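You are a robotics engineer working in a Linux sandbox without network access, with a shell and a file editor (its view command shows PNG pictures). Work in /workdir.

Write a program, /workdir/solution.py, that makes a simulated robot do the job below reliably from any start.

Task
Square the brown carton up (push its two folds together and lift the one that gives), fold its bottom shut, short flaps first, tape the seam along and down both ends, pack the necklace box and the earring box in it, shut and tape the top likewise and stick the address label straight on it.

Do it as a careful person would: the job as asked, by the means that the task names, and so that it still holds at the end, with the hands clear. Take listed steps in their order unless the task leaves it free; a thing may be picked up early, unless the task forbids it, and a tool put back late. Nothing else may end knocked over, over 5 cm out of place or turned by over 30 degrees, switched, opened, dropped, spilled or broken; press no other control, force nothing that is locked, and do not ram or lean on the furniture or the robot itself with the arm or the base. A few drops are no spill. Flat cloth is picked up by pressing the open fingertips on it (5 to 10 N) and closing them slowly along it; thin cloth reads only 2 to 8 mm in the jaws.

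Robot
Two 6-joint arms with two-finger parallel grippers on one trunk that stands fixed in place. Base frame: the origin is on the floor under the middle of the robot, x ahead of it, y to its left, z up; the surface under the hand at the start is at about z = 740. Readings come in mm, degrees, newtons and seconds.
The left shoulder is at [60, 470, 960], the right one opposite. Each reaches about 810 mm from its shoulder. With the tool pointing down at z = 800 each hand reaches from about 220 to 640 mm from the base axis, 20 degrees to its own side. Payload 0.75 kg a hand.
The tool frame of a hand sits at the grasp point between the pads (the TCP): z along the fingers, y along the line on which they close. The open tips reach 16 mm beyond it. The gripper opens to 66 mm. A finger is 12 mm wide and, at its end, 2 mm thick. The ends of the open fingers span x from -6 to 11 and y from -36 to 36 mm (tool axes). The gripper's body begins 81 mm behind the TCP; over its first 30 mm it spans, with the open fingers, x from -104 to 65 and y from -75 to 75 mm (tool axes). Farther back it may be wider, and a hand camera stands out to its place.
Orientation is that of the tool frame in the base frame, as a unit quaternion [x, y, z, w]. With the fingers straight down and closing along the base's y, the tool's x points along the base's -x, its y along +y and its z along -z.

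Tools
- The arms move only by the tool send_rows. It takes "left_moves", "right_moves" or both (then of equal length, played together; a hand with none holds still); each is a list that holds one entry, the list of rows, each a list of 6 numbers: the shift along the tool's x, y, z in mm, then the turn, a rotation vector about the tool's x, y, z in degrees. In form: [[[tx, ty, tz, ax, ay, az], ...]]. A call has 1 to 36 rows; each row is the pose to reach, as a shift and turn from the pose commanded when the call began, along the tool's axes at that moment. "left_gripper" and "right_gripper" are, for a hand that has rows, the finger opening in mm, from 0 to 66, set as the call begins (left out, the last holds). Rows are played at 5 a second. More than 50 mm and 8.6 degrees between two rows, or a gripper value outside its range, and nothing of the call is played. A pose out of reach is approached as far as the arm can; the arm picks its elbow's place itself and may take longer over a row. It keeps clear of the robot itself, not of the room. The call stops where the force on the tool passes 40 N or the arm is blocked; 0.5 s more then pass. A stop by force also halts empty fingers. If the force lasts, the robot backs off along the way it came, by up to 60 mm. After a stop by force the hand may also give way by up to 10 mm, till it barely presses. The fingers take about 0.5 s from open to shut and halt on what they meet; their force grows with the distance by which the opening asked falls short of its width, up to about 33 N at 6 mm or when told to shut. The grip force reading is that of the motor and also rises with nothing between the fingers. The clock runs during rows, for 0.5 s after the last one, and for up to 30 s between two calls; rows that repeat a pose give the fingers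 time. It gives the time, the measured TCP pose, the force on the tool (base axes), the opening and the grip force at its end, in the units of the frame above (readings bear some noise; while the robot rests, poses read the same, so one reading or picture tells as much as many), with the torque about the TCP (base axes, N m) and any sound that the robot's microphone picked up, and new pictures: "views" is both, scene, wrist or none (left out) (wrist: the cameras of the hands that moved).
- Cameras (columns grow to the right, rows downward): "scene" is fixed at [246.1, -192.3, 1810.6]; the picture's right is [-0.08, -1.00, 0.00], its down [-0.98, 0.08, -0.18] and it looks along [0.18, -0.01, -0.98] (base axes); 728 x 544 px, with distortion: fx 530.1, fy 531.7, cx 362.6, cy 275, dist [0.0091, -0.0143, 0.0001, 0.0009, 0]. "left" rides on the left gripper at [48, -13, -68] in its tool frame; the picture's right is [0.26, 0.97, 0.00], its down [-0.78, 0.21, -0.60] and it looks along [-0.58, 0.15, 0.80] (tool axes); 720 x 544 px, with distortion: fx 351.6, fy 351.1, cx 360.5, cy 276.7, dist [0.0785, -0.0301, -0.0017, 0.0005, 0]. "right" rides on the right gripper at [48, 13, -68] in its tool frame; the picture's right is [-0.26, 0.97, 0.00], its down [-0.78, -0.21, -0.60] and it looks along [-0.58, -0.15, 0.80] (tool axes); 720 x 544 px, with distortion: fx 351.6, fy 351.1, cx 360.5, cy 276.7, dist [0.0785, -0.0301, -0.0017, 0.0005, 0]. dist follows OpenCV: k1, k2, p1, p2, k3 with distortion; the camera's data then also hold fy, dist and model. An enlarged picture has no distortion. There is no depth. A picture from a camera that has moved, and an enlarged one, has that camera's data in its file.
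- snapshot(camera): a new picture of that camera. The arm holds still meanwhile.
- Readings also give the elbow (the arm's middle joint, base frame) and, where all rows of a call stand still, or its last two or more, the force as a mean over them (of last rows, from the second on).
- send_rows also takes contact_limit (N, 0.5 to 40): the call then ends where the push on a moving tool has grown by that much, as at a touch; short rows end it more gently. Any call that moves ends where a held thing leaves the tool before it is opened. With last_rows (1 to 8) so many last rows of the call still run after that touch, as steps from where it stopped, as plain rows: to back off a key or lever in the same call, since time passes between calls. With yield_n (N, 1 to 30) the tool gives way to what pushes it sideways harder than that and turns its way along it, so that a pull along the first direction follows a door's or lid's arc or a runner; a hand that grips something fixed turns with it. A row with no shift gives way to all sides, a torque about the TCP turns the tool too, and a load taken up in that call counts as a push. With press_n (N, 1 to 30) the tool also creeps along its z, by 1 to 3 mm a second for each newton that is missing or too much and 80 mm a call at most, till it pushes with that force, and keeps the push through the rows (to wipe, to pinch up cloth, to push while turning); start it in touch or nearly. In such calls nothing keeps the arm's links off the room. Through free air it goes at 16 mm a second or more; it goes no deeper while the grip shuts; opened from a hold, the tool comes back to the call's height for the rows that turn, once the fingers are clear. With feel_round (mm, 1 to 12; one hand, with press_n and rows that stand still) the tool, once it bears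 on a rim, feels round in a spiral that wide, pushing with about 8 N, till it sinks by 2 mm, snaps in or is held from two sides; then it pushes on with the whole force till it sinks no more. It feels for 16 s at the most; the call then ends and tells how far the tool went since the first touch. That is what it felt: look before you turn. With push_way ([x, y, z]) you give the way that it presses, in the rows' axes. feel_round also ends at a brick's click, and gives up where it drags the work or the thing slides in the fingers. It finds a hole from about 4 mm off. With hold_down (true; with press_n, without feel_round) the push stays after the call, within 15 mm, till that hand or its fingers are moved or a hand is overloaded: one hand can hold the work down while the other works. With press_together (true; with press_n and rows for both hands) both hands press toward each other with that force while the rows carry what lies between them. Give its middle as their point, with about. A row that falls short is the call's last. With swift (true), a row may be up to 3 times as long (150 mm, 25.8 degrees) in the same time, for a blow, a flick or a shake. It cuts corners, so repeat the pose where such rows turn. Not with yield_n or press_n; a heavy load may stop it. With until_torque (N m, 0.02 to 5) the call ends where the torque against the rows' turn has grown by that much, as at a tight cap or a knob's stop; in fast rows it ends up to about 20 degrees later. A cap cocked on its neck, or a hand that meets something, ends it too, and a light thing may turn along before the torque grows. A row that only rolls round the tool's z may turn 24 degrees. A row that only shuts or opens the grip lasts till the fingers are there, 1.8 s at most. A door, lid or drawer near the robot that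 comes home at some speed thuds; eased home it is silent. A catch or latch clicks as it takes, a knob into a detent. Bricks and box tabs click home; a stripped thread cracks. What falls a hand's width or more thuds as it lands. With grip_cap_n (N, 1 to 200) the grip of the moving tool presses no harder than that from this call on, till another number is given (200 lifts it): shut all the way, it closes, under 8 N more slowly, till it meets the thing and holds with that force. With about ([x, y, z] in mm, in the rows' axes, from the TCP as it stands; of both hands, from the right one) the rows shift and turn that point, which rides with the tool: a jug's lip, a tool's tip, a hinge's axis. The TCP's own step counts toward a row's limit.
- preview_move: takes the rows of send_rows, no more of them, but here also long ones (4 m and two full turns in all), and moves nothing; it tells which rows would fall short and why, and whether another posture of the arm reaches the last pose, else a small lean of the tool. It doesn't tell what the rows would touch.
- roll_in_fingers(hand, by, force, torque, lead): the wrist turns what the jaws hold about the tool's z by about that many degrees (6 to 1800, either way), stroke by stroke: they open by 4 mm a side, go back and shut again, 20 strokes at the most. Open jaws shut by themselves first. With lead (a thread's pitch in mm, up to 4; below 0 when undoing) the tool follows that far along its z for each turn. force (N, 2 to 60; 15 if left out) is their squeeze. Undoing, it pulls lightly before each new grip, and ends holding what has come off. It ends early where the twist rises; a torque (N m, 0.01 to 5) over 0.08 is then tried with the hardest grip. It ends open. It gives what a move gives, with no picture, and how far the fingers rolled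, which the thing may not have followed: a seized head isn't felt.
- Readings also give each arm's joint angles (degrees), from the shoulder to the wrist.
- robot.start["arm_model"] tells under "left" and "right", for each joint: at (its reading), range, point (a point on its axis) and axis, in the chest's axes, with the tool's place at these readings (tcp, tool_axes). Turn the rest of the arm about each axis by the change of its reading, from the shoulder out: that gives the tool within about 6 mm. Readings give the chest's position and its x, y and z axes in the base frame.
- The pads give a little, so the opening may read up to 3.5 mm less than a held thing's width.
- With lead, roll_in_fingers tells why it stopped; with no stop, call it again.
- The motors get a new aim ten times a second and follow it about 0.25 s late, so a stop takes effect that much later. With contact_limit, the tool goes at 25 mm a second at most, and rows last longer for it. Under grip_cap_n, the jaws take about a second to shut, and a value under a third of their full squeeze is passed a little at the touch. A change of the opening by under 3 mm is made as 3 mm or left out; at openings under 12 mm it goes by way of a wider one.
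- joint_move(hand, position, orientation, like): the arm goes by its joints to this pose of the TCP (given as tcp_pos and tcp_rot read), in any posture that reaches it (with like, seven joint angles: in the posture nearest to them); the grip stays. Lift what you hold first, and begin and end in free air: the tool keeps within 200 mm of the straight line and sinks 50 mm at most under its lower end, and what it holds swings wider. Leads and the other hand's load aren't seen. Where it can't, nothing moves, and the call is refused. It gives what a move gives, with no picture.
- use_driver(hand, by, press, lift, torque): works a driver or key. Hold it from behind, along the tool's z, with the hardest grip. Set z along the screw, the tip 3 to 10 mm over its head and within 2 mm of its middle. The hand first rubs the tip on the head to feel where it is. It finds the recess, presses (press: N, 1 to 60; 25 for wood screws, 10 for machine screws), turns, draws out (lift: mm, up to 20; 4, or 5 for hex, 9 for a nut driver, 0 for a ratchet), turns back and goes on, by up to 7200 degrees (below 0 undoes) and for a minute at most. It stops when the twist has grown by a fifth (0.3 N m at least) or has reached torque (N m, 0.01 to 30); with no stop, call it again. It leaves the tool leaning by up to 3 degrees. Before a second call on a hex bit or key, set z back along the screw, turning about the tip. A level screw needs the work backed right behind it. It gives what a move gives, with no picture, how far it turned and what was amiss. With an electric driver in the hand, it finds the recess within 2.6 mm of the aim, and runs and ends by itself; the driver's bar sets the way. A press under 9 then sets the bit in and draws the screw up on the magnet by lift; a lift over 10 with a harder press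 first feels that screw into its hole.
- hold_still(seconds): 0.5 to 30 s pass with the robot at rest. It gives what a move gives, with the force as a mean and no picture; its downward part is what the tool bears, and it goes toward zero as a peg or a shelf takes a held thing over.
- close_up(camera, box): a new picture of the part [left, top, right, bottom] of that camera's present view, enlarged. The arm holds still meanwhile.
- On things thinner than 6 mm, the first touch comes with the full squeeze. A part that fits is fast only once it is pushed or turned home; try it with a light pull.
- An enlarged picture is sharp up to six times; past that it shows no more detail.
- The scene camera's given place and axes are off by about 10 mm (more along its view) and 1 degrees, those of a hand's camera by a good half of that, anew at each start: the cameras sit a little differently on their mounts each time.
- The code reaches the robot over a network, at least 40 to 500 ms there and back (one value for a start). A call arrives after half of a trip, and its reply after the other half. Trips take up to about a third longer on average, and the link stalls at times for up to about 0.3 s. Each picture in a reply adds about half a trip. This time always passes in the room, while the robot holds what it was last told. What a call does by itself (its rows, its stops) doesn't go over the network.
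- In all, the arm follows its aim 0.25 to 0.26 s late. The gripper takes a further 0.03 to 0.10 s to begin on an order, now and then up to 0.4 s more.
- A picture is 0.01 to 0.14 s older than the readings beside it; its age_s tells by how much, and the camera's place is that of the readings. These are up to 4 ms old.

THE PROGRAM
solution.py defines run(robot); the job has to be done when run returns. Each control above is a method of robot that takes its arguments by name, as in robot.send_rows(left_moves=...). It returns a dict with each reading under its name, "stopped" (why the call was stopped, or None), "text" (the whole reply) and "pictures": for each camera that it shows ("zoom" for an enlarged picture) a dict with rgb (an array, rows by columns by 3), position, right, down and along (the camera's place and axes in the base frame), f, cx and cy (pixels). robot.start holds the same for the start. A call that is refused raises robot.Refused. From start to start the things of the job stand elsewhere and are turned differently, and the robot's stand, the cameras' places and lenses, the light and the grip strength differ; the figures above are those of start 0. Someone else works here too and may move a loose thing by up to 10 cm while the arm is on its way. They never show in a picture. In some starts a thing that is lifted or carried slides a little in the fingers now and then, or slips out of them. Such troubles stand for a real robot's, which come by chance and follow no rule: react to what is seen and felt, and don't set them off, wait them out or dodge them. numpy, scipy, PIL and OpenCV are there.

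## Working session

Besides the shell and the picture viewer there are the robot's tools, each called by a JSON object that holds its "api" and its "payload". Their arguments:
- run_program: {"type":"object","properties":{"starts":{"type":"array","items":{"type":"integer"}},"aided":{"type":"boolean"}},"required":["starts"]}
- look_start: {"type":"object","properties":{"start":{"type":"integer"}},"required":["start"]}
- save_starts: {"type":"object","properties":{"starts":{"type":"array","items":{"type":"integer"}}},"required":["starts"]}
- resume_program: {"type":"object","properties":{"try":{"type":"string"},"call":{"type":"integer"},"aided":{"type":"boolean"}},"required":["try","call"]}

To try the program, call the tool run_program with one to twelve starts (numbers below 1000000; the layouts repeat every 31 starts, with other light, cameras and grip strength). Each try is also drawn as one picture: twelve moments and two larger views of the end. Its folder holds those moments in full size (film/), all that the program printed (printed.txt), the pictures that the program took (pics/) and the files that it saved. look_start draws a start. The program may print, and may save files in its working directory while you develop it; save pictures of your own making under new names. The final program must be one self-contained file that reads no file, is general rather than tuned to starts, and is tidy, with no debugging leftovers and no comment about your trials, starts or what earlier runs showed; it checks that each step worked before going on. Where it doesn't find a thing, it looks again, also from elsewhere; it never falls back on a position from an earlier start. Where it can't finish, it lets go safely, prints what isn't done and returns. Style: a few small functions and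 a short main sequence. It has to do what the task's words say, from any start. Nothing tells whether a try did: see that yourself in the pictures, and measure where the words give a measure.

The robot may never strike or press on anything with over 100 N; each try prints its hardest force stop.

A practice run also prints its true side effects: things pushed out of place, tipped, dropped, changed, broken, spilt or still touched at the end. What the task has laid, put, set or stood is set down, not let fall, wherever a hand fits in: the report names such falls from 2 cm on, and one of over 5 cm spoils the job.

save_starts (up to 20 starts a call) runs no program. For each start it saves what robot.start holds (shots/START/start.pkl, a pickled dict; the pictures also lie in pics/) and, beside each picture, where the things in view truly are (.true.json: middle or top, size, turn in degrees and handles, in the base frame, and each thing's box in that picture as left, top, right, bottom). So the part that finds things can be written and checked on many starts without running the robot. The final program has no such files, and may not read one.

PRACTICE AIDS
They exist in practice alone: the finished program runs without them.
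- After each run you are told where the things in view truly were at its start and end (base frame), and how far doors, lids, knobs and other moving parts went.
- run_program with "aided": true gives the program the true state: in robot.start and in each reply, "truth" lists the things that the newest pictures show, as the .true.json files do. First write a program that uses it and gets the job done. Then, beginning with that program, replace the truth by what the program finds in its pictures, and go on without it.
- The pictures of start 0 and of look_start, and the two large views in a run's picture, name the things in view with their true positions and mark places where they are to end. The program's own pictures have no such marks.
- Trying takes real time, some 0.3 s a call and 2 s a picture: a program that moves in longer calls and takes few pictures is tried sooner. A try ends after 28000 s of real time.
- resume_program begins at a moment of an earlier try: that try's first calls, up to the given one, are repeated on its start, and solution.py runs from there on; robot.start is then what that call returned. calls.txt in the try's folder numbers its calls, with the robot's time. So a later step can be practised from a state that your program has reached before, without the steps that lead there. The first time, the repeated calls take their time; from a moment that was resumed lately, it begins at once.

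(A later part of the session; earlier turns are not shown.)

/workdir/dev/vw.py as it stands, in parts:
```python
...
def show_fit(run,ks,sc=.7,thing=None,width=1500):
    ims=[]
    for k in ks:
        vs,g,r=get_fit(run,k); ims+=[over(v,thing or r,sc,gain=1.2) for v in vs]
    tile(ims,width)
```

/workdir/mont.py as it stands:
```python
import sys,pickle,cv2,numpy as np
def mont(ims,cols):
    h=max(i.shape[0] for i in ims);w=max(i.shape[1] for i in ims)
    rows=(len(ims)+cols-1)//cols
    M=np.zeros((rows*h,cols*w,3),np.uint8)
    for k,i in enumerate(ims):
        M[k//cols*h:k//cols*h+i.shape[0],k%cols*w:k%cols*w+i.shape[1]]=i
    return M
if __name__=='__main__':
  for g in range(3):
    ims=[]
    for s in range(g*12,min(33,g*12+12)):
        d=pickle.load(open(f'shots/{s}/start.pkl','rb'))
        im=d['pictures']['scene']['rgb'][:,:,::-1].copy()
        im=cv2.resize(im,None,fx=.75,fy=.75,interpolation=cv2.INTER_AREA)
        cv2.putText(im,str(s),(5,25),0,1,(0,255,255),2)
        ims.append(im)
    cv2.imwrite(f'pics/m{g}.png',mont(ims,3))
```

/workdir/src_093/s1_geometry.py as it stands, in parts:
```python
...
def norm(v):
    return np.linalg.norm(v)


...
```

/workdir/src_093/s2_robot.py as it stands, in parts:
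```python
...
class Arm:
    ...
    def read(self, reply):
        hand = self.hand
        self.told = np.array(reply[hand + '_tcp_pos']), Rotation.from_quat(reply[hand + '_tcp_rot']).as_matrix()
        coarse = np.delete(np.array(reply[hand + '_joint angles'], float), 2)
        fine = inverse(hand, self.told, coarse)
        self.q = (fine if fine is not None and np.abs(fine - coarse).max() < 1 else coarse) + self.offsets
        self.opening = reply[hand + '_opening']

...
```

```bash
cd /workdir; cat src/s2_robot.py src/s3_room.py
```

```text
# ---------------------------------------------------------------- moving and looking

class Arm:
    """An arm in true poses: its readings and commands are corrected for joint offsets, sag and friction."""

    def __init__(self, hand):
        self.hand, self.command = hand, None
        self.offsets, self.mount, self.bias, self.way, self.load = np.zeros((5, 6))
        self.held, self.busy, self.felt = None, False, 0

    def read(self, reply):
        hand = self.hand
        self.told = np.array(reply[hand + '_tcp_pos']), Rotation.from_quat(reply[hand + '_tcp_rot']).as_matrix()
        coarse = np.delete(np.array(reply[hand + '_joint angles'], float), 2)
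        fine = inverse(hand, self.told, coarse)
        self.q = (fine if fine is not None and np.abs(fine - coarse).max() < 1 else coarse) + self.offsets
        self.opening = reply[hand + '_opening']

    @property
    def pose(self):
        return forward(self.hand, self.q)

    @property
    def aim(self):
        return forward(self.hand, self.goal)

    def cargo(self):
        """What it holds, as boxes in the tool's frame."""
        return self.held.boxes() if self.held else []

    def stand(self):
        """Stop pushing against the friction in shoulder and elbow, which reads as a force on the tool."""
        self.way[1:3] = 0

    def order(self, q, load=np.zeros(6)):
        """Make q the goal and give the pose to command for it."""
        self.way = np.clip(self.way + (q - self.goal) / .15, -1, 1)
        self.goal, self.load = q, load
        if self.held:
            load = load + wrench(-Z * self.held.weight, self.aim[1] @ self.held.at(*self.held.middle))
        return forward(self.hand, q - self.offsets + joint_lag(self.hand, q, self.way, load) + self.bias)


class Bot:
    """Both arms, the cameras and the microphone."""

    def __init__(self, robot):
        self.robot, self.sounds, self.scene_error, self.whole_views = robot, [], np.zeros(6), {}
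        self.arms = {hand: Arm(hand) for hand in SIDE}
        self.left, self.right = self.arms.values()
        for arm in self.arms.values():
            arm.read(robot.start)

    def call(self, control, **arguments):
        try:
            reply = getattr(self.robot, control)(**arguments)
        except self.robot.Refused as refusal:
            raise NoWay(f'{control} was refused: {refusal}') from None
        if 'left_tcp_pos' in reply:
            for arm in self.arms.values():
                arm.read(reply)
        self.sounds += (reply.get('heard') or '').replace(',', ' ').split()
        return reply

    def jump(self, hand, q=None):
        """Go to q by the joints, or stay. Afterwards the commanded pose is known."""
        arm = self.arms[hand]
        arm.goal, arm.bias = arm.q, np.zeros(6)
        q = arm.q if q is None else q
        p, R = arm.command = arm.order(q)
        try:
            self.call('joint_move', hand=hand, position=p.tolist(), like=np.insert(q - arm.offsets, 2, 0).tolist(),
                      orientation=Rotation.from_matrix(R).as_quat().tolist())
        except NoWay:
            arm.goal, arm.command = arm.q, arm.told

    def play(self, commands, grips=None, **options):
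        """Send commanded poses, a list for each hand that moves, in rows that the robot accepts."""
        rows = {hand: [self.arms[hand].command] for hand in commands}
        for step in zip(*commands.values()):
            pairs = [(row[-1], pose) for row, pose in zip(rows.values(), step)]
            parts = 1 + int(max(max(norm(a[0] - b[0]) / 48, angle_between(a[1], b[1]) / 8.2) for a, b in pairs))
            for row, (a, b) in zip(rows.values(), pairs):
                row += [between(a, b, (k + 1) / parts) for k in range(parts)]
        for first in range(1, max(map(len, rows.values()), default=0), 36):
            arguments = {hand + '_gripper': opening for hand, opening in (grips or {}).items()}
            for hand, row in rows.items():
                (p0, R0), poses = self.arms[hand].command, row[first:first + 36]
                arguments[hand + '_moves'] = [[[*R0.T @ (p - p0), *np.degrees(turn_between(R0, R))] for p, R in poses]]
            try:
                stop = self.call('send_rows', **arguments, **options)['stopped']
            except NoWay as refusal:
                stop = str(refusal)
            if stop:
                for hand in SIDE:
                    self.jump(hand)
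                raise (Dropped if 'left the tool' in stop else Trouble)(stop.split(';')[0])
            for hand, row in rows.items():
                self.arms[hand].command = row[first:first + 36][-1]

    def follow(self, paths, speed=20, turn=5):
        """Move straight through poses, at so many mm and degrees a row. A pose's third part is its expected load."""
        last = {hand: (*self.arms[hand].aim, self.arms[hand].load, self.arms[hand].goal) for hand in paths}
        steps = {hand: [] for hand in paths}
        for stage in zip(*paths.values()):
            pairs = [(last[hand], (*pose, np.zeros(6))[:3]) for hand, pose in zip(paths, stage)]
            parts = max(max(norm(a[0] - b[0]) / speed, angle_between(a[1], b[1]) / turn, norm(a[2] - b[2]) / 2)
                        for a, b in pairs)
            for hand, (a, b) in zip(paths, pairs):
                q = a[3]
                for t in np.linspace(0, 1, int(parts) + 2)[1:]:
                    q = inverse(hand, between(a, b, t), q)
                    if q is None or (q < LOWEST).any() or (q > HIGHEST).any():
                        raise NoWay(f'the {hand} hand does not reach {b[0].round()}')
                    steps[hand].append((q, a[2] + (b[2] - a[2]) * t))
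                last[hand] = (*b, q)
        self.play({hand: [self.arms[hand].order(*step) for step in way] for hand, way in steps.items()})

    def go(self, hand, *poses, **pace):
        self.follow({hand: poses}, **pace)

    def swing(self, goals, grips=None):
        """Move each hand's joints evenly to its goal."""
        rows = 1
        for hand, q in goals.items():
            poses = [forward(hand, step) for step in np.linspace(self.arms[hand].goal, q, 13)]
            rows = max(rows, *(12 * max(norm(a[0] - b[0]) / 34, angle_between(a[1], b[1]) / 6.5)
                               for a, b in zip(poses, poses[1:])))
        ways = {hand: [*np.linspace(self.arms[hand].goal, q, int(rows) + 2)[1:], q] for hand, q in goals.items()}
        self.play({hand: [self.arms[hand].order(q) for q in way] for hand, way in ways.items()}, grips)

    def grip(self, hand, opening, force=200):
        arm = self.arms[hand]
        self.play({hand: [arm.command] * 2}, {hand: opening}, **({'grip_cap_n': force} if opening < arm.opening else {}))

    def wait(self, seconds):
        self.call('hold_still', seconds=seconds)

    def settle(self, hand, within=1.2):
        """In free air, take out what the joints still lack of their goal."""
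        arm = self.arms[hand]
        for _ in range(3):
            miss = arm.goal - arm.q
            if norm(arm.aim[0] - arm.pose[0]) < within and np.abs(miss).max() < .6:
                return
            large = np.abs(miss) > .06
            arm.bias = arm.bias + np.where(large & (miss * arm.way > 0), miss * .9, 0)
            arm.way = np.where(large, np.sign(miss), arm.way)
            self.play({hand: [arm.order(arm.goal, arm.load)] * 2})

    def feel_table(self, hand, pose):
        """Lower a hand onto the table, which it ought to touch in the pose, and note by how much that is off."""
        arm, last = self.arms[hand], np.inf
        for height in range(8, -17, -4):
            self.go(hand, shifted(pose, Z * height), speed=4)
            arm.felt = arm.pose[0][2] - pose[0][2]
            if last - arm.felt < 1.5:
                return self.go(hand, shifted(pose, Z * (arm.felt + 8)), speed=6)
            last = arm.felt
        raise Trouble('the table is not felt')

    def view(self, camera='scene', box=None):
        if box is None:
            picture = self.call('snapshot', camera=camera)['pictures'][camera]
        else:
            picture = self.call('close_up', camera=camera, box=[int(v) for v in box])['pictures']['zoom']
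        arm = self.arms.get(camera)
        view = View(picture, camera, arm and arm.q - arm.offsets)
        view.eye = view.corrected(*((arm.offsets, arm.mount) if arm else (None, self.scene_error)))
        view.arms = {hand: (arm.q, arm.opening) for hand, arm in self.arms.items()}
        if box is None:
            self.whole_views[camera] = view
        return view


class View:
    """A picture, freed of distortion, and its camera. The eye is the camera's true place and axes."""

    def __init__(self, picture, camera, q):
        self.camera, self.q = camera, q
        self.K = np.array([[picture['f'], 0, picture['cx']], [0, picture.get('fy', picture['f']), picture['cy']], Z])
        self.rgb = cv2.undistort(picture['rgb'], self.K, np.array(picture.get('dist', np.zeros(5)), float))
        self.size = np.array(self.rgb.shape[1::-1])
        axes = Rotation.from_matrix(np.column_stack([picture[k] for k in ('right', 'down', 'along')])).as_matrix()
        self.eye = self.told = np.array(picture['position'], float), axes

    def corrected(self, offsets, mount):
        place, axes = self.told
        if self.q is None:
            return place + mount[:3], Rotation.from_rotvec(np.radians(mount[3:])).as_matrix() @ axes
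        (p0, R0), (p1, R1) = forward(self.camera, self.q), forward(self.camera, self.q + offsets)
        return p1 + R1 @ (R0.T @ (place - p0) + mount[:3]), R1 @ rx(mount[3]) @ ry(mount[4]) @ R0.T @ axes

    def pixels(self, points, eye=None):
        place, axes = eye or self.eye
        seen = (np.asarray(points, float) - place) @ axes @ self.K.T
        return np.clip(seen[..., :2] / np.maximum(seen[..., 2:], 1e-3), -1e4, 1e4)

    def rays(self, pixels, eye=None):
        return np.column_stack([pixels, np.ones(len(pixels))]) @ np.linalg.inv(self.K).T @ (eye or self.eye)[1].T

    def on_plane(self, pixels, point, normal=Z, eye=None):
        place, rays = (eye or self.eye)[0], self.rays(pixels, eye)
        return place + rays * ((point - place) @ normal / (rays @ normal))[:, None]

    def sample(self, points, image=None):
        """The picture, or a map of its size, at a grid of points in the room."""
        return cv2.remap(self.rgb if image is None else image, self.pixels(points).astype(np.float32), None, cv2.INTER_LINEAR)

    def box_round(self, points):
        uv = self.pixels(points)
        return np.r_[np.clip(uv.min(0), 0, self.size - 40), np.clip(uv.max(0), 40, self.size)]


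# ---------------------------------------------------------------- keeping clear of things

class Box:
    def __init__(self, centre, R, size):
        self.centre, self.R, self.half = np.asarray(centre, float), R, np.asarray(size, float) / 2

    @property
    def yaw(self):
        return heading(self.R[:, 0])

    def at(self, x, y, z):
        return self.centre + self.R @ [x, y, z]

    def but(self, **changes):
        new = copy.copy(self)
        vars(new).update(changes)
        return new

    def moved(self, p, R):
        return self.but(centre=p + R @ self.centre, R=R @ self.R)

    def seen_from(self, p, R):
        return self.moved(-R.T @ p, R.T)

    def grown(self, by):
        return self.but(half=self.half + by)

    def spots(self, shares):
        return self.centre + (shares * self.half) @ self.R.T

    def skin(self, step=1e3):
        """Points on its surface; without a step, its corners."""
        grid = np.stack(np.meshgrid(*[np.linspace(-1, 1, int(2 * h / step) + 2) for h in self.half]), -1).reshape(-1, 3)
        return self.spots(grid[np.abs(grid).max(1) > .999])


def span(low, high):
    return Box(np.add(low, high) / 2, np.eye(3), np.abs(np.subtract(high, low)))


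def rod(a, b, width):
    return Box((a + b) / 2, frame(b - a, np.array([.1, .2, 1])), (width, width, norm(b - a)))


def gaps(points, boxes, radii=0):
    """How far balls round the points keep from each box."""
    local = points @ np.hstack([box.R for box in boxes]) - np.concatenate([box.centre @ box.R for box in boxes])
    beyond = (np.abs(local) - np.concatenate([box.half for box in boxes])).reshape(len(points), -1, 3)
    outside = np.maximum(beyond, 0)
    depth = np.minimum(np.maximum(np.maximum(beyond[..., 0], beyond[..., 1]), beyond[..., 2]), 0)
    return (np.sqrt(np.einsum('ijk,ijk->ij', outside, outside)) + depth - np.reshape(radii, (-1, 1))).min(0)


PLATFORM = span((-400, -650, 633), (175, 650, 835))
GRIPPER = [span((-22, -75, -103), (22, 75, -81)), span((-104, -22, -111), (-22, 22, -96)),
           span((-125, -22, -145), (-22, 22, -111)), span((22, -24, -92), (65, 24, -66)),
           span((-32, -32, -200), (32, 32, -103))]
GRIPPER_SKIN = np.vstack([box.skin(14) for box in GRIPPER])
FINGER = np.linspace(np.linspace([(-1, 0, 16), (-1, 2, 16)], [(9, 0, 16), (9, 2, 16)], 3),
                     np.linspace([(-34, 4, -62), (-34, 33, -62)], [(31, 4, -62), (31, 33, -62)], 3), 8).reshape(-1, 3)
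SWEEP = np.array([10, 9, 7, 3.5, 3.5, 2.5])


def arm_boxes(hand, q, opening):
    p, R, _, points = chain(hand, q)
    w = opening / 2
    fingers = [span((-34, -w - 33, -81), (31, w + 33, -25)), span((-17, -w - 17, -25), (20, w + 17, 16))]
    return [box.moved(p, R) for box in GRIPPER + fingers] + [rod(*points[2:4], 76), rod(*points[1:3], 80)]


def clearances(hand, q, opening, room, load=None, touching=False):
    """How far the arm and its load keep from each box. Touching, the fingertips may go somewhat into them."""
    p, R, _, points = chain(hand, q)
    finger = FINGER + Y * opening / 2
    slack = -18 * np.clip((finger[:, 2] + 50) / 66, 0, 1) * touching
    hard = GRIPPER_SKIN if load is None else np.vstack([GRIPPER_SKIN, load])
    links = np.vstack([np.linspace(points[3], points[2], 9), np.linspace(points[2], points[1], 7)[1:5]])
    balls = np.vstack([p + np.vstack([finger, finger * [1, -1, 1], hard]) @ R.T, links])
    return gaps(balls, room, np.r_[slack, slack, np.zeros(len(hard)), np.full(len(links), 42)])


def trace(hand, poses, q):
    """Joint angles through the poses, from q on, or None where the arm can't follow smoothly."""
    way = []
    for last, pose in zip(poses[:1] + poses, poses):
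        parts = 1 + int(angle_between(last[1], pose[1]) / 15)
        for k in range(1, parts + 1):
            new = inverse(hand, pose if k == parts else between(last, pose, k / parts), q)
            if joint_margin(new) < 2 or new[4] * np.sign(q[4]) < 12 or np.abs(new - q).max() > 60:
                return None
            q = new
        way.append(q)
    return way


class Plan:
    """Of the options (key: poses) for a hand, the one that leaves most room. Rooms: one for all poses, or one each."""

    def __init__(self, hand, options, opening, rooms, load=None, bar=-25, cost=lambda *key: 0):
        self.hand, self.opening, self.score, self.joints = hand, opening, bar, None
        for key, poses in options.items():
            for first in postures(hand, *poses[0][:2]):
                way = trace(hand, poses, first)
                score = self.rate(way, rooms if isinstance(rooms[0], list) else [rooms] * len(poses), load, cost(*key))
                if score > self.score:
                    self.score, self.key, self.poses, self.joints = score, key, poses, way
        if self.joints is None:
            raise NoWay(f'the {hand} hand has no room to work')

    def rate(self, way, rooms, load, cost):
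        if way is None:
            return -np.inf
        cost += max(lack(joint_margin(q), 20) * .6 + lack(abs(q[4]), 25) * .5 + lack(q[2], 40) * .5 for q in way)
        cost += .03 * np.abs(np.diff(way, axis=0)).sum() + .02 * abs(way[0][3])
        score = 30 - cost
        for q, room in list(zip(way, rooms))[::-1]:
            if score > self.score:
                score = min(score, clearances(self.hand, q, self.opening, room, load, True).min() - cost)
        return score

    def boxes(self):
        return [box for q in self.joints for box in arm_boxes(self.hand, q, self.opening)]


def route(hand, a, b, opening, room, load=None):
    """Joint angles to pass on a free way from a to b."""
    ends = [(q, clearances(hand, q, opening, room, load) - 3) for q in (a, b)]

    def free(u, v):
        for t in sorted(np.linspace(0, 1, int(np.abs(v - u) @ SWEEP / 30) + 2)[1:], key=lambda t: abs(t - .6)):
            q = u + (v - u) * t
            need = np.minimum(25, np.minimum(*(gap + np.abs(q - end) @ SWEEP * .04 for end, gap in ends)))
            if (clearances(hand, q, opening, room, load) < need).any():
                return False
        return True

    def raised(q, by):
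        up = inverse(hand, shifted(forward(hand, q), by * Z), q)
        if joint_margin(up) > 2 and np.abs(up - q).max() < 60:
            return up
        return np.clip(q - [0, by / 8, 0, 0, 0, 0], LOWEST + 2, HIGHEST - 2)

    for via in [[]] + [[raised(q, by) for q in qs] for by in (60, 130, 220) for qs in ((a,), (b,), (a, b))]:
        if all(free(u, v) for u, v in zip([a] + via, via + [b])):
            return via + [b]
    way = random_route(a, b, free)
    if way is None:
        raise NoWay(f'the {hand} arm has no free way')
    short = []
    while len(way) > 1:
        way = way[next(i for i in range(len(way) - 1, 0, -1) if i == 1 or free(way[0], way[i])):]
        short.append(way[0])
    return short


def random_route(a, b, free):
    """Grow trees of free steps from both ends till they meet."""
    rng, trees = np.random.default_rng(0), ([[a]], [[b]])

    def nearest(tree, q):
        return min(tree, key=lambda way: np.abs(way[-1] - q) @ SWEEP)

    for k in range(1500):
        aim = a + (b - a) * rng.random() + rng.normal([0, -15, 0, 0, 0, 0], [25, 25, 25, 40, 35, 40])
        aim = np.clip(aim, LOWEST + 3, HIGHEST - 3)
        way = nearest(trees[k % 2], aim)
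        step = aim - way[-1]
        q = way[-1] + step * min(1, rng.choice([60, 200, 500]) / (np.abs(step) @ SWEEP))
        if free(way[-1], q):
            trees[k % 2].append(way + [q])
            rest = nearest(trees[1 - k % 2], q)
            if free(q, rest[-1]):
                return (way + [q] + rest[::-1])[::1 - 2 * (k % 2)]
    return None


def bulk(arm):
    """An arm and what it holds, as boxes in the room."""
    return arm_boxes(arm.hand, arm.goal, arm.opening) + [box.moved(*arm.aim) for box in arm.cargo()]


def skin(boxes, step=20):
    return np.vstack([box.skin(step) for box in boxes])


def travel(bot, hand, q, room, opening=None):
    """Take an arm to q, clear of the room and of the other arm."""
    arm, room = bot.arms[hand], room + bulk(bot.arms[other(hand)])
    load, opening = (skin(arm.cargo()), None) if arm.held else (None, opening)
    for via in route(hand, arm.goal, q, arm.opening if opening is None else opening, room, load):
        bot.swing({hand: via}, None if opening is None else {hand: opening})
    if np.abs(arm.q - q).max() > 12:
        bot.jump(hand, q)


def rise(bot, hands, height):
    """Lift hands straight up, or also toward their shoulders as far as their reach asks."""
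    def above(arm):
        home = unit((shoulder(arm.hand) - arm.aim[0]) * [1, 1, 0])
        poses = [shifted(arm.aim, Z * height + home * back) for back in range(0, 96, 12)]
        return next((pose for pose in poses if joint_margin(inverse(arm.hand, pose, arm.goal)) > 4), arm.aim)

    bot.follow({hand: [above(bot.arms[hand])] for hand in hands}, speed=12)
```

```bash
cd /workdir; ls runs | tail -14; ls runs/093_start26 runs/093_start26/film; cat lg; cat src/dv_run.py; cat dev/vw.py
```

```text
092_start8
092_start9
093_start0
093_start11
093_start12
093_start13
093_start15
093_start16
093_start21
093_start23
093_start25
093_start26
093_start3
093_start7
runs/093_start26:
calls.txt
cps.pkl
film
film.png
fits.pkl
log.txt
pics
printed.txt
solution.py
views.pkl

runs/093_start26/film:
00_0s.png
01_68s.png
02_112s.png
03_192s.png
04_297s.png
05_463s.png
06_785s.png
07_976s.png
08_1217s.png
09_1523s.png
10_1714s.png
11_1831s.png
#!/bin/sh
# ./lg RUN FROMCALL TOCALL [grep -v pattern]
awk -v a=$2 -v b=$3 '$1>=a && $1<=b' /workdir/runs/$1/log.txt | grep -v "${4:-   plan }" | sed -e 's/  */ /g' -e 's/\[ /[/g' -e 's/\. / /g' -e 's/\.\]/]/g' -e 's/\.0\b//g' -e 's/, /,/g' -e 's/ shear [0-9]*\/None//' -e 's/tilt 90 //' -e 's/engage</e</; s/leave</l</; s/ carton / /' -e 's/^\([0-9]*\) [0-9]*s/\1/' | cut -c1-${W:-150}
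# ---- DEV RUNNER
import sys
def freeze(o):
    if isinstance(o, (Box, Arm, View)): return {'__c': type(o).__name__, 'v': {k: freeze(v) for k, v in vars(o).items() if k != 'rgb'}}
    if isinstance(o, dict): return {k: freeze(v) for k, v in o.items()}
    if isinstance(o, list): return [freeze(v) for v in o]
    return copy.deepcopy(o)
def thaw(o):
    if isinstance(o, dict) and '__c' in o:
        c = globals()[o['__c']]; n = c.__new__(c); vars(n).update(thaw(o['v'])); return n
    if isinstance(o, dict): return {k: thaw(v) for k, v in o.items()}
    if isinstance(o, list): return [thaw(v) for v in o]
    return o
CPS = {}
def checkpoint(job, name):
    log = job.bot.robot
    CPS[log.n] = (log.step, name, freeze({k: v for k, v in vars(job).items() if k != 'bot'}), freeze({k: v for k, v in vars(job.bot).items() if k not in ('robot', 'left', 'right')}))
def restore(job, run, call):
    cps = pickle.load(open(f'/workdir/runs/{run}/cps.pkl', 'rb')); step, name, j, b = cps[max(k for k in cps if k <= call)]
    vars(job).update(thaw(j)); vars(job.bot).update(thaw(b)); job.bot.left, job.bot.right = job.bot.arms.values()
    log = job.bot.robot; log.n = call
    r = log.start if 'left_tcp_pos' in log.start else log.hold_still(seconds=.5)
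    for a in job.bot.arms.values(): a.read(r)
    if call not in cps:
        for h in SIDE: job.bot.jump(h)
    return step
TNAME = {'label': 'address label', 'label feeder': 'address label', 'tape gun': 'red tape gun', 'carton': 'brown carton'}
def versus(thing, T):
    t = T.get(TNAME.get(thing.name, thing.name))
    if thing.name != 'carton':
        if t is None: return 'no truth'
        d = thing.place-np.r_[t['centre'][:2], t['yaw']+90*(thing.name != 'tape gun')]; d[2] = wrap(d[2], 180)
        return f'err {d}' + (f" tilt {t['tilt']}" if t['tilt'] else '')
    walls = [thing.at(*thing.wall(s)[0]) for s in range(4)]
    ds = [min((walls[s]-T[n]['centre'] for s in ss), key=norm) for n, ss in (('brown carton', (1, 3)), ('back wall', (1, 3)), ('left wall', (0, 2)), ('right wall', (0, 2))) if n in T]
    up = ['-']*4
    for n, f in T.items():
        if n.endswith('flap'):
            s, e = min(((s, e) for s in range(4) for e in (1, -1)), key=lambda k: norm(thing.at(*thing.flap(k[0], 0, k[1])[0])-f['pivot']))
            if e == 1: up[s] = round(f['now'])
    return (f"err {np.mean(ds, 0) if ds else ''} yaw {wrap(thing.yaw-t['yaw'], 180) if t else 99:.1f} tilt {t and t['tilt']} shear {thing.shear}/{T.get('left wall', {}).get('now')}"
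            f" flaps {[a if a is None else round(a) for a in thing.upper]}/{up}").replace("'", '')
def callers(skip=2):
    f = sys._getframe(skip); out = []
    while f and f.f_code.co_name != 'run':
        if f.f_code.co_name not in ('<lambda>', 'planner', '<listcomp>', 'wrapped', 'until', 'attempt'): out.append(f.f_code.co_name)
        f = f.f_back
    return out
LOG = []
def note(log, *words): LOG.append(f'{log.n} {log.t:.0f}s '+' '.join(str(w) for w in words))
_judge, _measure, _plan, _best_fit = judge, Job.measure, Plan.__init__, best_fit
FITS = []; MOVED = {}
def judge(evidences, sketch, place):
    global JUDGED; JUDGED = _judge(evidences, sketch, place); return JUDGED
def best_fit(evidences, guesses, reach, turn):
    r = _best_fit(evidences, guesses, reach, turn); FITS.append(([e.view.index for e in evidences], freeze(list(guesses)), freeze(r), reach, turn, callers())); return r
def _logged_measure(self, *guesses):
    log = self.bot.robot; first = len(log.views)
    try: return _measure(self, *guesses)
    finally:
        T = {}
        for v in log.views[first:]: T.update(v['truth'])
        th = thaw(FITS[-1][2])
        note(log, f'  F{len(FITS)-1}', '<'.join(callers()[:2]), th.name[:6], th.place.round(), 'q%.2f s%.1f' % JUDGED, ''.join(v['camera'][0] for v in log.views[first:]), versus(th, T))
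        for o in self.things.values():
            t = T.get(TNAME.get(o.name, o.name))
            if t and o.name not in ('carton', 'label feeder', th.name) and norm(o.centre[:2]-t['centre'][:2]) > 18 and MOVED.get(o.name) != t['centre']:
                MOVED[o.name] = t['centre']; note(log, '  MOVED', o.name, o.place, t['centre'], t['yaw'], t['tilt'])
Job.measure = _logged_measure
def _logged_plan(self, *a, **k):
    _plan(self, *a, **k)
    note(THE_LOG, '    plan', next(c for c in callers() if c not in ('engage', 'push_plan', 'fold_plan')), self.hand[0], round(self.score), str(tuple(np.round(x).astype(int).tolist() for x in self.key if not isinstance(x, Box))).replace(' ', ''))
Plan.__init__ = _logged_plan
def wrapped(name):
    f = globals()[name]
    def wrapped(job, *a, **k):
        checkpoint(job, name); note(job.bot.robot, name.upper(), *[x for x in a if isinstance(x, (int, str))]); return f(job, *a, **k)
    wrapped.__name__ = name; globals()[name] = wrapped
for _n in 'drag_flat square_up stand_up carry slide_shut turn_over fold_short_flaps crimp spread_long_flaps shut_long_flaps hold_flaps drag_gun flip_gun pick_item set_item_down tape_far_half tape_near_half put_gun_down bare_ends peel_label lay_label press_label recover'.split(): wrapped(_n)
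_roll = roll
def roll(job, *s, **k):
    r = _roll(job, *s, **k)
    if any(len(x) > 4 for x in s): note(job.bot.robot, '    roll', s[-1][:2], 'rips', r, 'e', job.carton.R.T@(job.bot.right.pose[0]-job.bot.right.aim[0]), 'op', job.bot.right.opening)
    return r
_seat = see_gun_seat
def see_gun_seat(job):
    log = job.bot.robot; arm = job.bot.right
    try: _seat(job)
    finally:
        t = log.truth.get('red tape gun'); g = arm.held.moved(*arm.pose); d = arm.held.seen_from(GUN_HELD.centre, GUN_HELD.R)
        note(log, '  seat', d.centre, 'turn %.1f' % heading(d.R[[0, 2], 0]), 'q%.2f s%.1f' % JUDGED, t and f"err in gun {g.R.T@(g.centre-t['centre'])} truth {t['yaw']} {t['tilt']} {t['foot_top_z']}")
        FITS[-1] = (FITS[-1][0], freeze([GUN_HELD.moved(*arm.pose)]), freeze(g), 0, 0, ['seat']); LOG[-1] += f' F{len(FITS)-1}'
_taped, _packed, _attempt, _settle = is_taped, find_item, attempt, Bot.settle
def is_taped(carton, views, middle, along):
    r = _taped(carton, views, middle, along); note(THE_LOG, '    taped', middle, r, 'view', views[-1].index); return r
def find_item(job, item):
    _packed(job, item); log = job.bot.robot; t = log.truth.get(item.name)
    note(log, '    packed', item.name, item.name in job.packed, t and (job.carton.R.T@(t['centre']-job.carton.centre), round(wrap(t['yaw']+90-job.carton.yaw, 180)), t['tilt']))
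def settle(self, hand, *a):
    _settle(self, hand, *a); arm = self.arms[hand]
    if isinstance(arm.held, Label):
        l = arm.held.moved(*arm.pose); THE_JOB.look_at(l); t = self.robot.truth.get('address label')
        note(self.robot, '    label at', l.centre, round(l.yaw), 'view', len(self.robot.views)-1, t and (t['centre'], t['yaw'], t['tilt'], t['foot_top_z']))
Bot.settle = settle
def loud(f):
    def wrapped(job):
        try: return f(job)
        except Exception as e:
            log = job.bot.robot; where = [f'{x.name}:{x.lineno}' for x in traceback.extract_tb(e.__traceback__) if x.name not in ('wrapped', '<lambda>', 'until')]
            note(log, 'TROUBLE', repr(e), where); print(f'  call {log.n}', [w.split(':')[0] for w in where][-4:])
            if not isinstance(e, Trouble): traceback.print_exc()
            for cam in ('scene', 'left', 'right'): job.bot.view(cam)
            note(log, '  views', len(log.views)-3, {k: (t['centre'], t['yaw'], t['tilt']) for k, t in getattr(log, 'last', {}).items() if k in ('red tape gun', 'necklace box', 'earring box', 'brown carton')})
            raise
    return wrapped
recover = loud(recover)
def run(robot):
    global THE_LOG, THE_JOB
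    log = THE_LOG = Log(robot); job = THE_JOB = Job(log); first = restore(job, *RESUME) if RESUME else 0; t0 = time.time()
    try:
        for log.step in range(first, LAST):
            what, step = STEPS[log.step]; log.tag = what; checkpoint(job, what); note(log, '==', log.step, what)
            attempt(job, loud(step), 1+RECOVER)
            if log.step == 0: note(log, 'edges', job.front, job.left_edge)
        checkpoint(job, 'end'); print('ALL STEPS RAN')
    except Exception as e:
        print('FAILED', log.step, what, repr(e))
    finally:
        import resource
        print('calls', log.n, 'robot s', round(log.t), 'real s', round(time.time()-t0), 'cpu', round(time.process_time()), 'MB', resource.getrusage(0).ru_maxrss//1024)
        dump_views(log); pickle.dump(CPS, open('cps.pkl', 'wb')); pickle.dump(FITS, open('fits.pkl', 'wb')); open('log.txt', 'w').write('\n'.join(LOG)+'\n')
import sys,glob,pickle,cv2
sys.path.insert(0,'/workdir')
from mont import mont
import re,json
for f in sorted(glob.glob('/workdir/src/s[0-9]_*.py')): exec(compile(open(f).read(),f,'exec'))
np.set_printoptions(precision=1, suppress=True, linewidth=200)
def load_views(run):
    d=glob.glob(f'/workdir/runs/{run}')[0]; L=pickle.load(open(d+'/views.pkl','rb'))
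    fs=sorted(glob.glob(d+'/pics/*.png'),key=lambda f:int(f.split('/')[-1].split('_')[0]))
    fs=[f for f in fs if not f.split('/')[-1].startswith('000')][-len(L):] if len(L) else []
    out=[]
    for f,s in zip(fs,L):
        v=View.__new__(View); vars(v).update(s); v.file=f; v.rgb=np.ascontiguousarray(cv2.imread(f)[...,::-1]); out.append(v)
        j=json.load(open(f[:-4]+'.json')) if not hasattr(v,'lens') else None
        if j is None: v.K=np.array([[v.focal[0],0,v.middle[0]],[0,v.focal[1],v.middle[1]],Z])
        else: v.lens=np.array(j.get('dist',np.zeros(5)),float)
        v.rgb=cv2.undistort(v.rgb,v.K,v.lens)
        assert f.endswith(('zoom' if v.zoom else v.camera)+'.png'),(f,v.camera)
    return out
def draw(v,lines=(),dots=None,sc=1,gain=1,text=None,col=(255,255,0)):
    im=cv2.convertScaleAbs(cv2.resize(v.rgb[...,::-1],None,fx=sc,fy=sc,interpolation=cv2.INTER_AREA if sc<1 else cv2.INTER_CUBIC),alpha=gain)
    for L in lines:
        uv=(v.pixels(np.array(L,float))+.5)*sc-.5
        if np.abs(uv).max()<5e3: cv2.polylines(im,[np.round(uv*8).astype(np.int32)],False,col,1,cv2.LINE_AA,3)
    if dots is not None:
        for u in np.round((v.pixels(dots)+.5)*sc-.5).astype(int): cv2.circle(im,tuple(int(x) for x in u),1,col,-1)
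    if text is not None: cv2.putText(im,str(text),(4,16),0,.55,(0,255,255),2)
    return im
def save(ims,cols): cv2.imwrite('/workdir/pics/a.png',mont(ims,cols))
def all_truth(views):
    T={}
    for v in views: T.update(v.truth)
    return T
def over(v,thing,sc=1,crop=True,gain=1,pad=15):
    pts,kinds,w=thing.sketch().marks(v,thing.place); P=pts[kinds<DIRECTIONS]
    im=cv2.convertScaleAbs(cv2.resize(v.rgb[...,::-1],None,fx=sc,fy=sc,interpolation=cv2.INTER_AREA if sc<1 else cv2.INTER_CUBIC),alpha=gain)
    uv=np.round((v.pixels(P)+.5)*sc-.5).astype(int); ok=(uv>=0).all(1)&(uv<im.shape[1::-1]).all(1)
    for u in uv[ok]: cv2.rectangle(im,(int(u[0]),int(u[1])),(int(u[0])+1,int(u[1])+1),(255,255,0),-1)
    if crop and ok.any(): lo=np.maximum(uv[ok].min(0)-pad,0); hi=uv[ok].max(0)+pad; im=im[lo[1]:hi[1],lo[0]:hi[0]]
    return im
def tile(ims,width=1500):
    rows=[[]]
    for im in ims:
        if sum(i.shape[1]+4 for i in rows[-1])+im.shape[1]>width and rows[-1]: rows.append([])
        rows[-1].append(im)
    out=np.zeros((sum(max(i.shape[0] for i in r)+4 for r in rows),max(sum(i.shape[1]+4 for i in r) for r in rows),3),np.uint8); y=0
    for r in rows:
        x=0
        for i in r: out[y:y+i.shape[0],x:x+i.shape[1]]=i; x+=i.shape[1]+4
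        y+=max(i.shape[0] for i in r)+4
    cv2.imwrite('/workdir/pics/a.png',out)
def thaw(o):
    if isinstance(o, dict) and '__c' in o:
        c = globals()[o['__c']]; n = c.__new__(c); vars(n).update(thaw(o['v'])); return n
    if isinstance(o, dict): return {k: thaw(v) for k, v in o.items()}
    if isinstance(o, list): return [thaw(v) for v in o]
    return o
_V={}
def get_fit(run,k):
    if run not in _V: _V.clear(); _V[run]=load_views(run),pickle.load(open(f'/workdir/runs/{run}/fits.pkl','rb'))
    V,F=_V[run]; idx,g,r,reach,turn,who=F[k]
    return [V[i] for i in idx if i>=0],thaw(g),thaw(r)
def show_fit(run,ks,sc=.7,thing=None,width=1500):
    ims=[]
    for k in ks:
        vs,g,r=get_fit(run,k); ims+=[over(v,thing or r,sc,gain=1.2) for v in vs]
    tile(ims,width)
```

```bash
cd /workdir; python3 - <<'E'
import pickle,numpy as np
L=pickle.load(open('runs/093_start26/views.pkl','rb'))
print(L[0].keys())
last=None
for i,v in enumerate(L):
    t=v['truth'].get('address label')
    if t and (last is None or np.linalg.norm(np.array(t['centre'])-last)>1):
        print(i,v.get('call'),v.get('n'),v.get('tag'),t['centre'],t['yaw'],t['tilt']); last=np.array(t['centre'])
E
W=170 ./lg 093_start26 0 130 xxx | head -70
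```

```text
dict_keys(['camera', 'q', 'K', 'rgb', 'size', 'eye', 'told', 'arms', 'truth', 'zoom', 'call', 'tag', 't'])
0 5 None find the things [573.0, 122.0, 815.0] -76.0 0
58 112 None make room [560.0, 66.0, 768.0] -164.0 66
0 == 0 find the things
42 F1 search<survey label [577 119 14] q0.73 s2.9 rls err [3.7 -2.8 -0.5]
47 F3 search<survey tape g [556 -565 5] q0.72 s2 ls no truth
53 F5 search<survey neckla [476 115 85] q0.85 s2.3 rls err [4.8 -2 0.4]
58 F7 search<survey earrin [382 140 38] q0.74 s2 rs err [4.7 3.1 0.5]
64 F9 search<survey [453 -167 -71] q0.44 s2.5 rls err [4.3 -3.6 -0.2] yaw -0 tilt 0 flaps [0,0,0,0]/[-,-,-,-]
64 edges 298 250
64 == 1 make room
64 PICK_ITEM earring box
64 plan pick_item l 21 (180,16)
68 F10 e<pick_item earrin [384 138 37] q0.74 s1.9 rls err [6.5 1.4 -0.3]
74 F11 pick_item<clear_the_way earrin [383 138 37] q0.69 s1.9 rls err [6.5 1.3 -0.3]
77 SET_ITEM_DOWN
77 plan set_item_down l 13 ()
88 F12 l<set_item_down earrin [409 228 1] q0.77 s2 rs err [5.6 2.3 -0.1]
88 PICK_ITEM necklace box
88 plan pick_item l -6 (180,16)
92 F13 e<pick_item neckla [478 115 85] q0.83 s2 rls err [7 -2 0.1]
95 force left 30 J3 74 ['settle','settle']
96 force left 33 J3 74 ['settle','settle']
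99 F14 pick_item<clear_the_way neckla [478 115 85] q0.81 s1.8 rls err [7.4 -2.4 0.1]
102 SET_ITEM_DOWN
102 plan set_item_down l 14 ()
113 F15 l<set_item_down neckla [326 181 -92] q0.86 s2 rs err [6.5 -1.4 -0.1]
113 == 2 square the up
113 DRAG_FLAT
113 plan drag_flat l -1 (-150,100,60,-90)
113 plan drag_flat r 23 (110,30,90,90)
118 F16 e<drag_flat [452 -169 -71] q0.43 s1.4 rls err [3.4 -4.5 -0.3] yaw 0.3 tilt 0 shear 2/2 flaps [0,0,0,0]/[-,0,0,0]
128 F17 l<drag_flat [467 -277 -89] q0.48 s2.3 rls err [3.4 -3.9 -0.2] yaw -0.4 tilt 0 flaps [0,0,0,0]/[-,-,-,-]
128 SQUARE_UP
128 plan square_up l 6 (0,)
128 plan square_up r 20 ()
```

View /workdir/runs/093_start26/film.png

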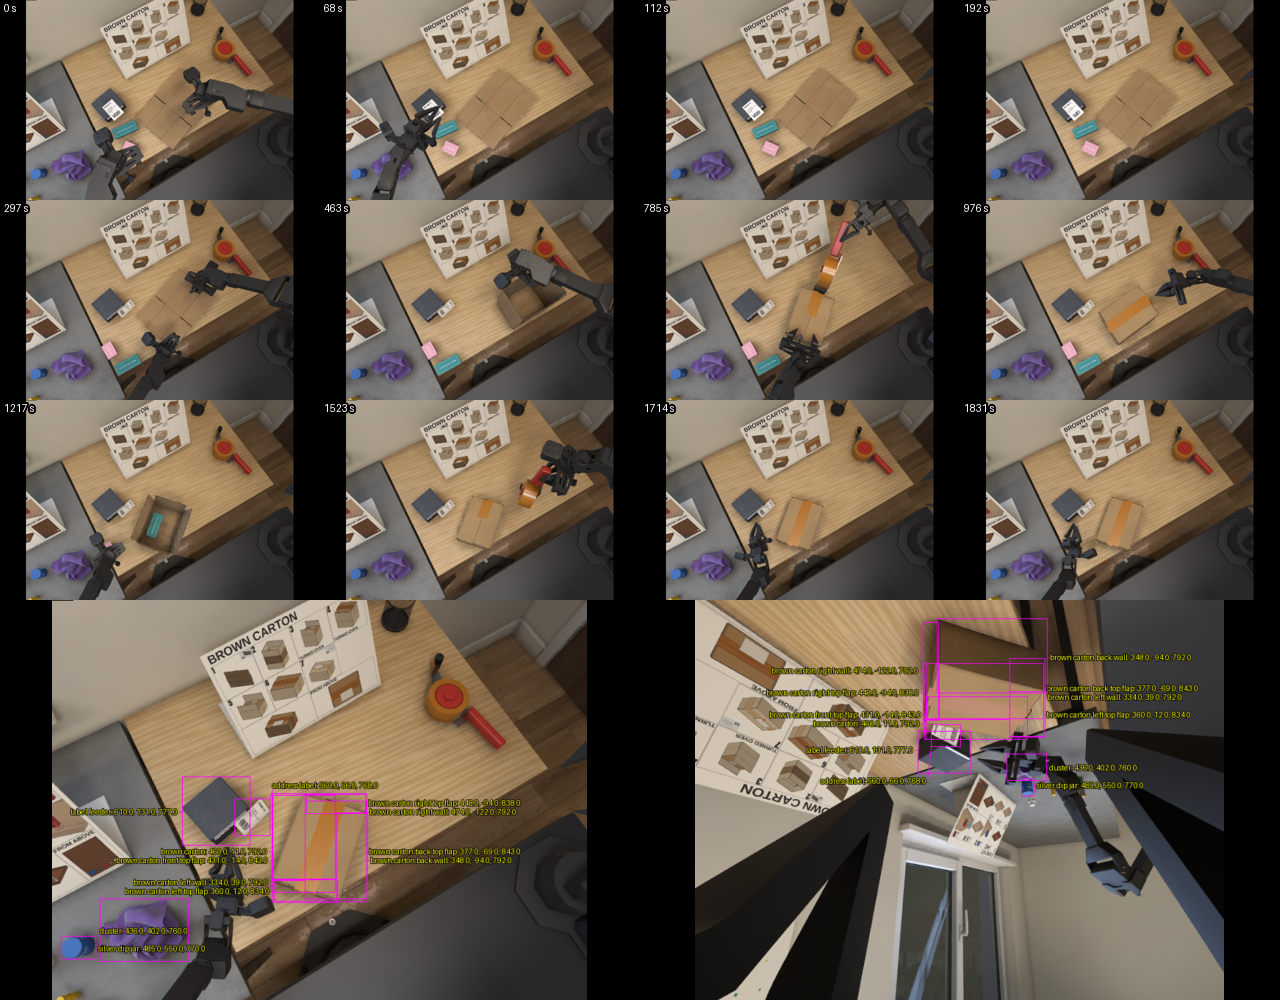

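```bash
cd /workdir; cat dev/cp.py; python3 - <<'E'
exec(open('dev/vw.py').read())
show_fit('093_start26',[13,14,15],.7)
E
sed -n 88,104p runs/093_start26/calls.txt | cut -c1-220
```

```text
exec(open('/workdir/dev/vw.py').read())
def load_job(run,call):
    cps=pickle.load(open(f'/workdir/runs/{run}/cps.pkl','rb')); k=max(k for k in cps if k<=call); step,name,j,b=cps[k]
    job=Job.__new__(Job); vars(job).update(thaw(j)); job.bot=Bot.__new__(Bot); vars(job.bot).update(thaw(b)); job.bot.left,job.bot.right=job.bot.arms.values()
    print('checkpoint',k,name); return job
def why(hand,pose,opening,job,*without):
    for q in postures(hand,*pose[:2]):
        out={n:round(clearances(hand,q,opening,t.boxes(),None,True).min()) for n,t in job.things.items() if n not in without}
        print(q.round(),'margin',round(joint_margin(q)),out,'fixed',clearances(hand,q,opening,job.fixed,None,True).round())
    if not postures(hand,*pose[:2]): print('out of reach', norm(pose[0]-pose[1][:,2]*HAND-shoulder(hand)))
88 239.7 s close_up
89 245.9 s send_rows
90 246.1 s close_up
91 246.4 s close_up
92 246.7 s close_up
93 250.3 s send_rows
94 251.4 s send_rows
95 252.5 s send_rows
96 253.6 s send_rows
97 253.7 s close_up
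98 254.0 s close_up
99 254.3 s close_up
100 258.3 s send_rows
101 260.4 s send_rows
102 261.9 s send_rows
103 267.5 s send_rows
104 268.8 s send_rows
```

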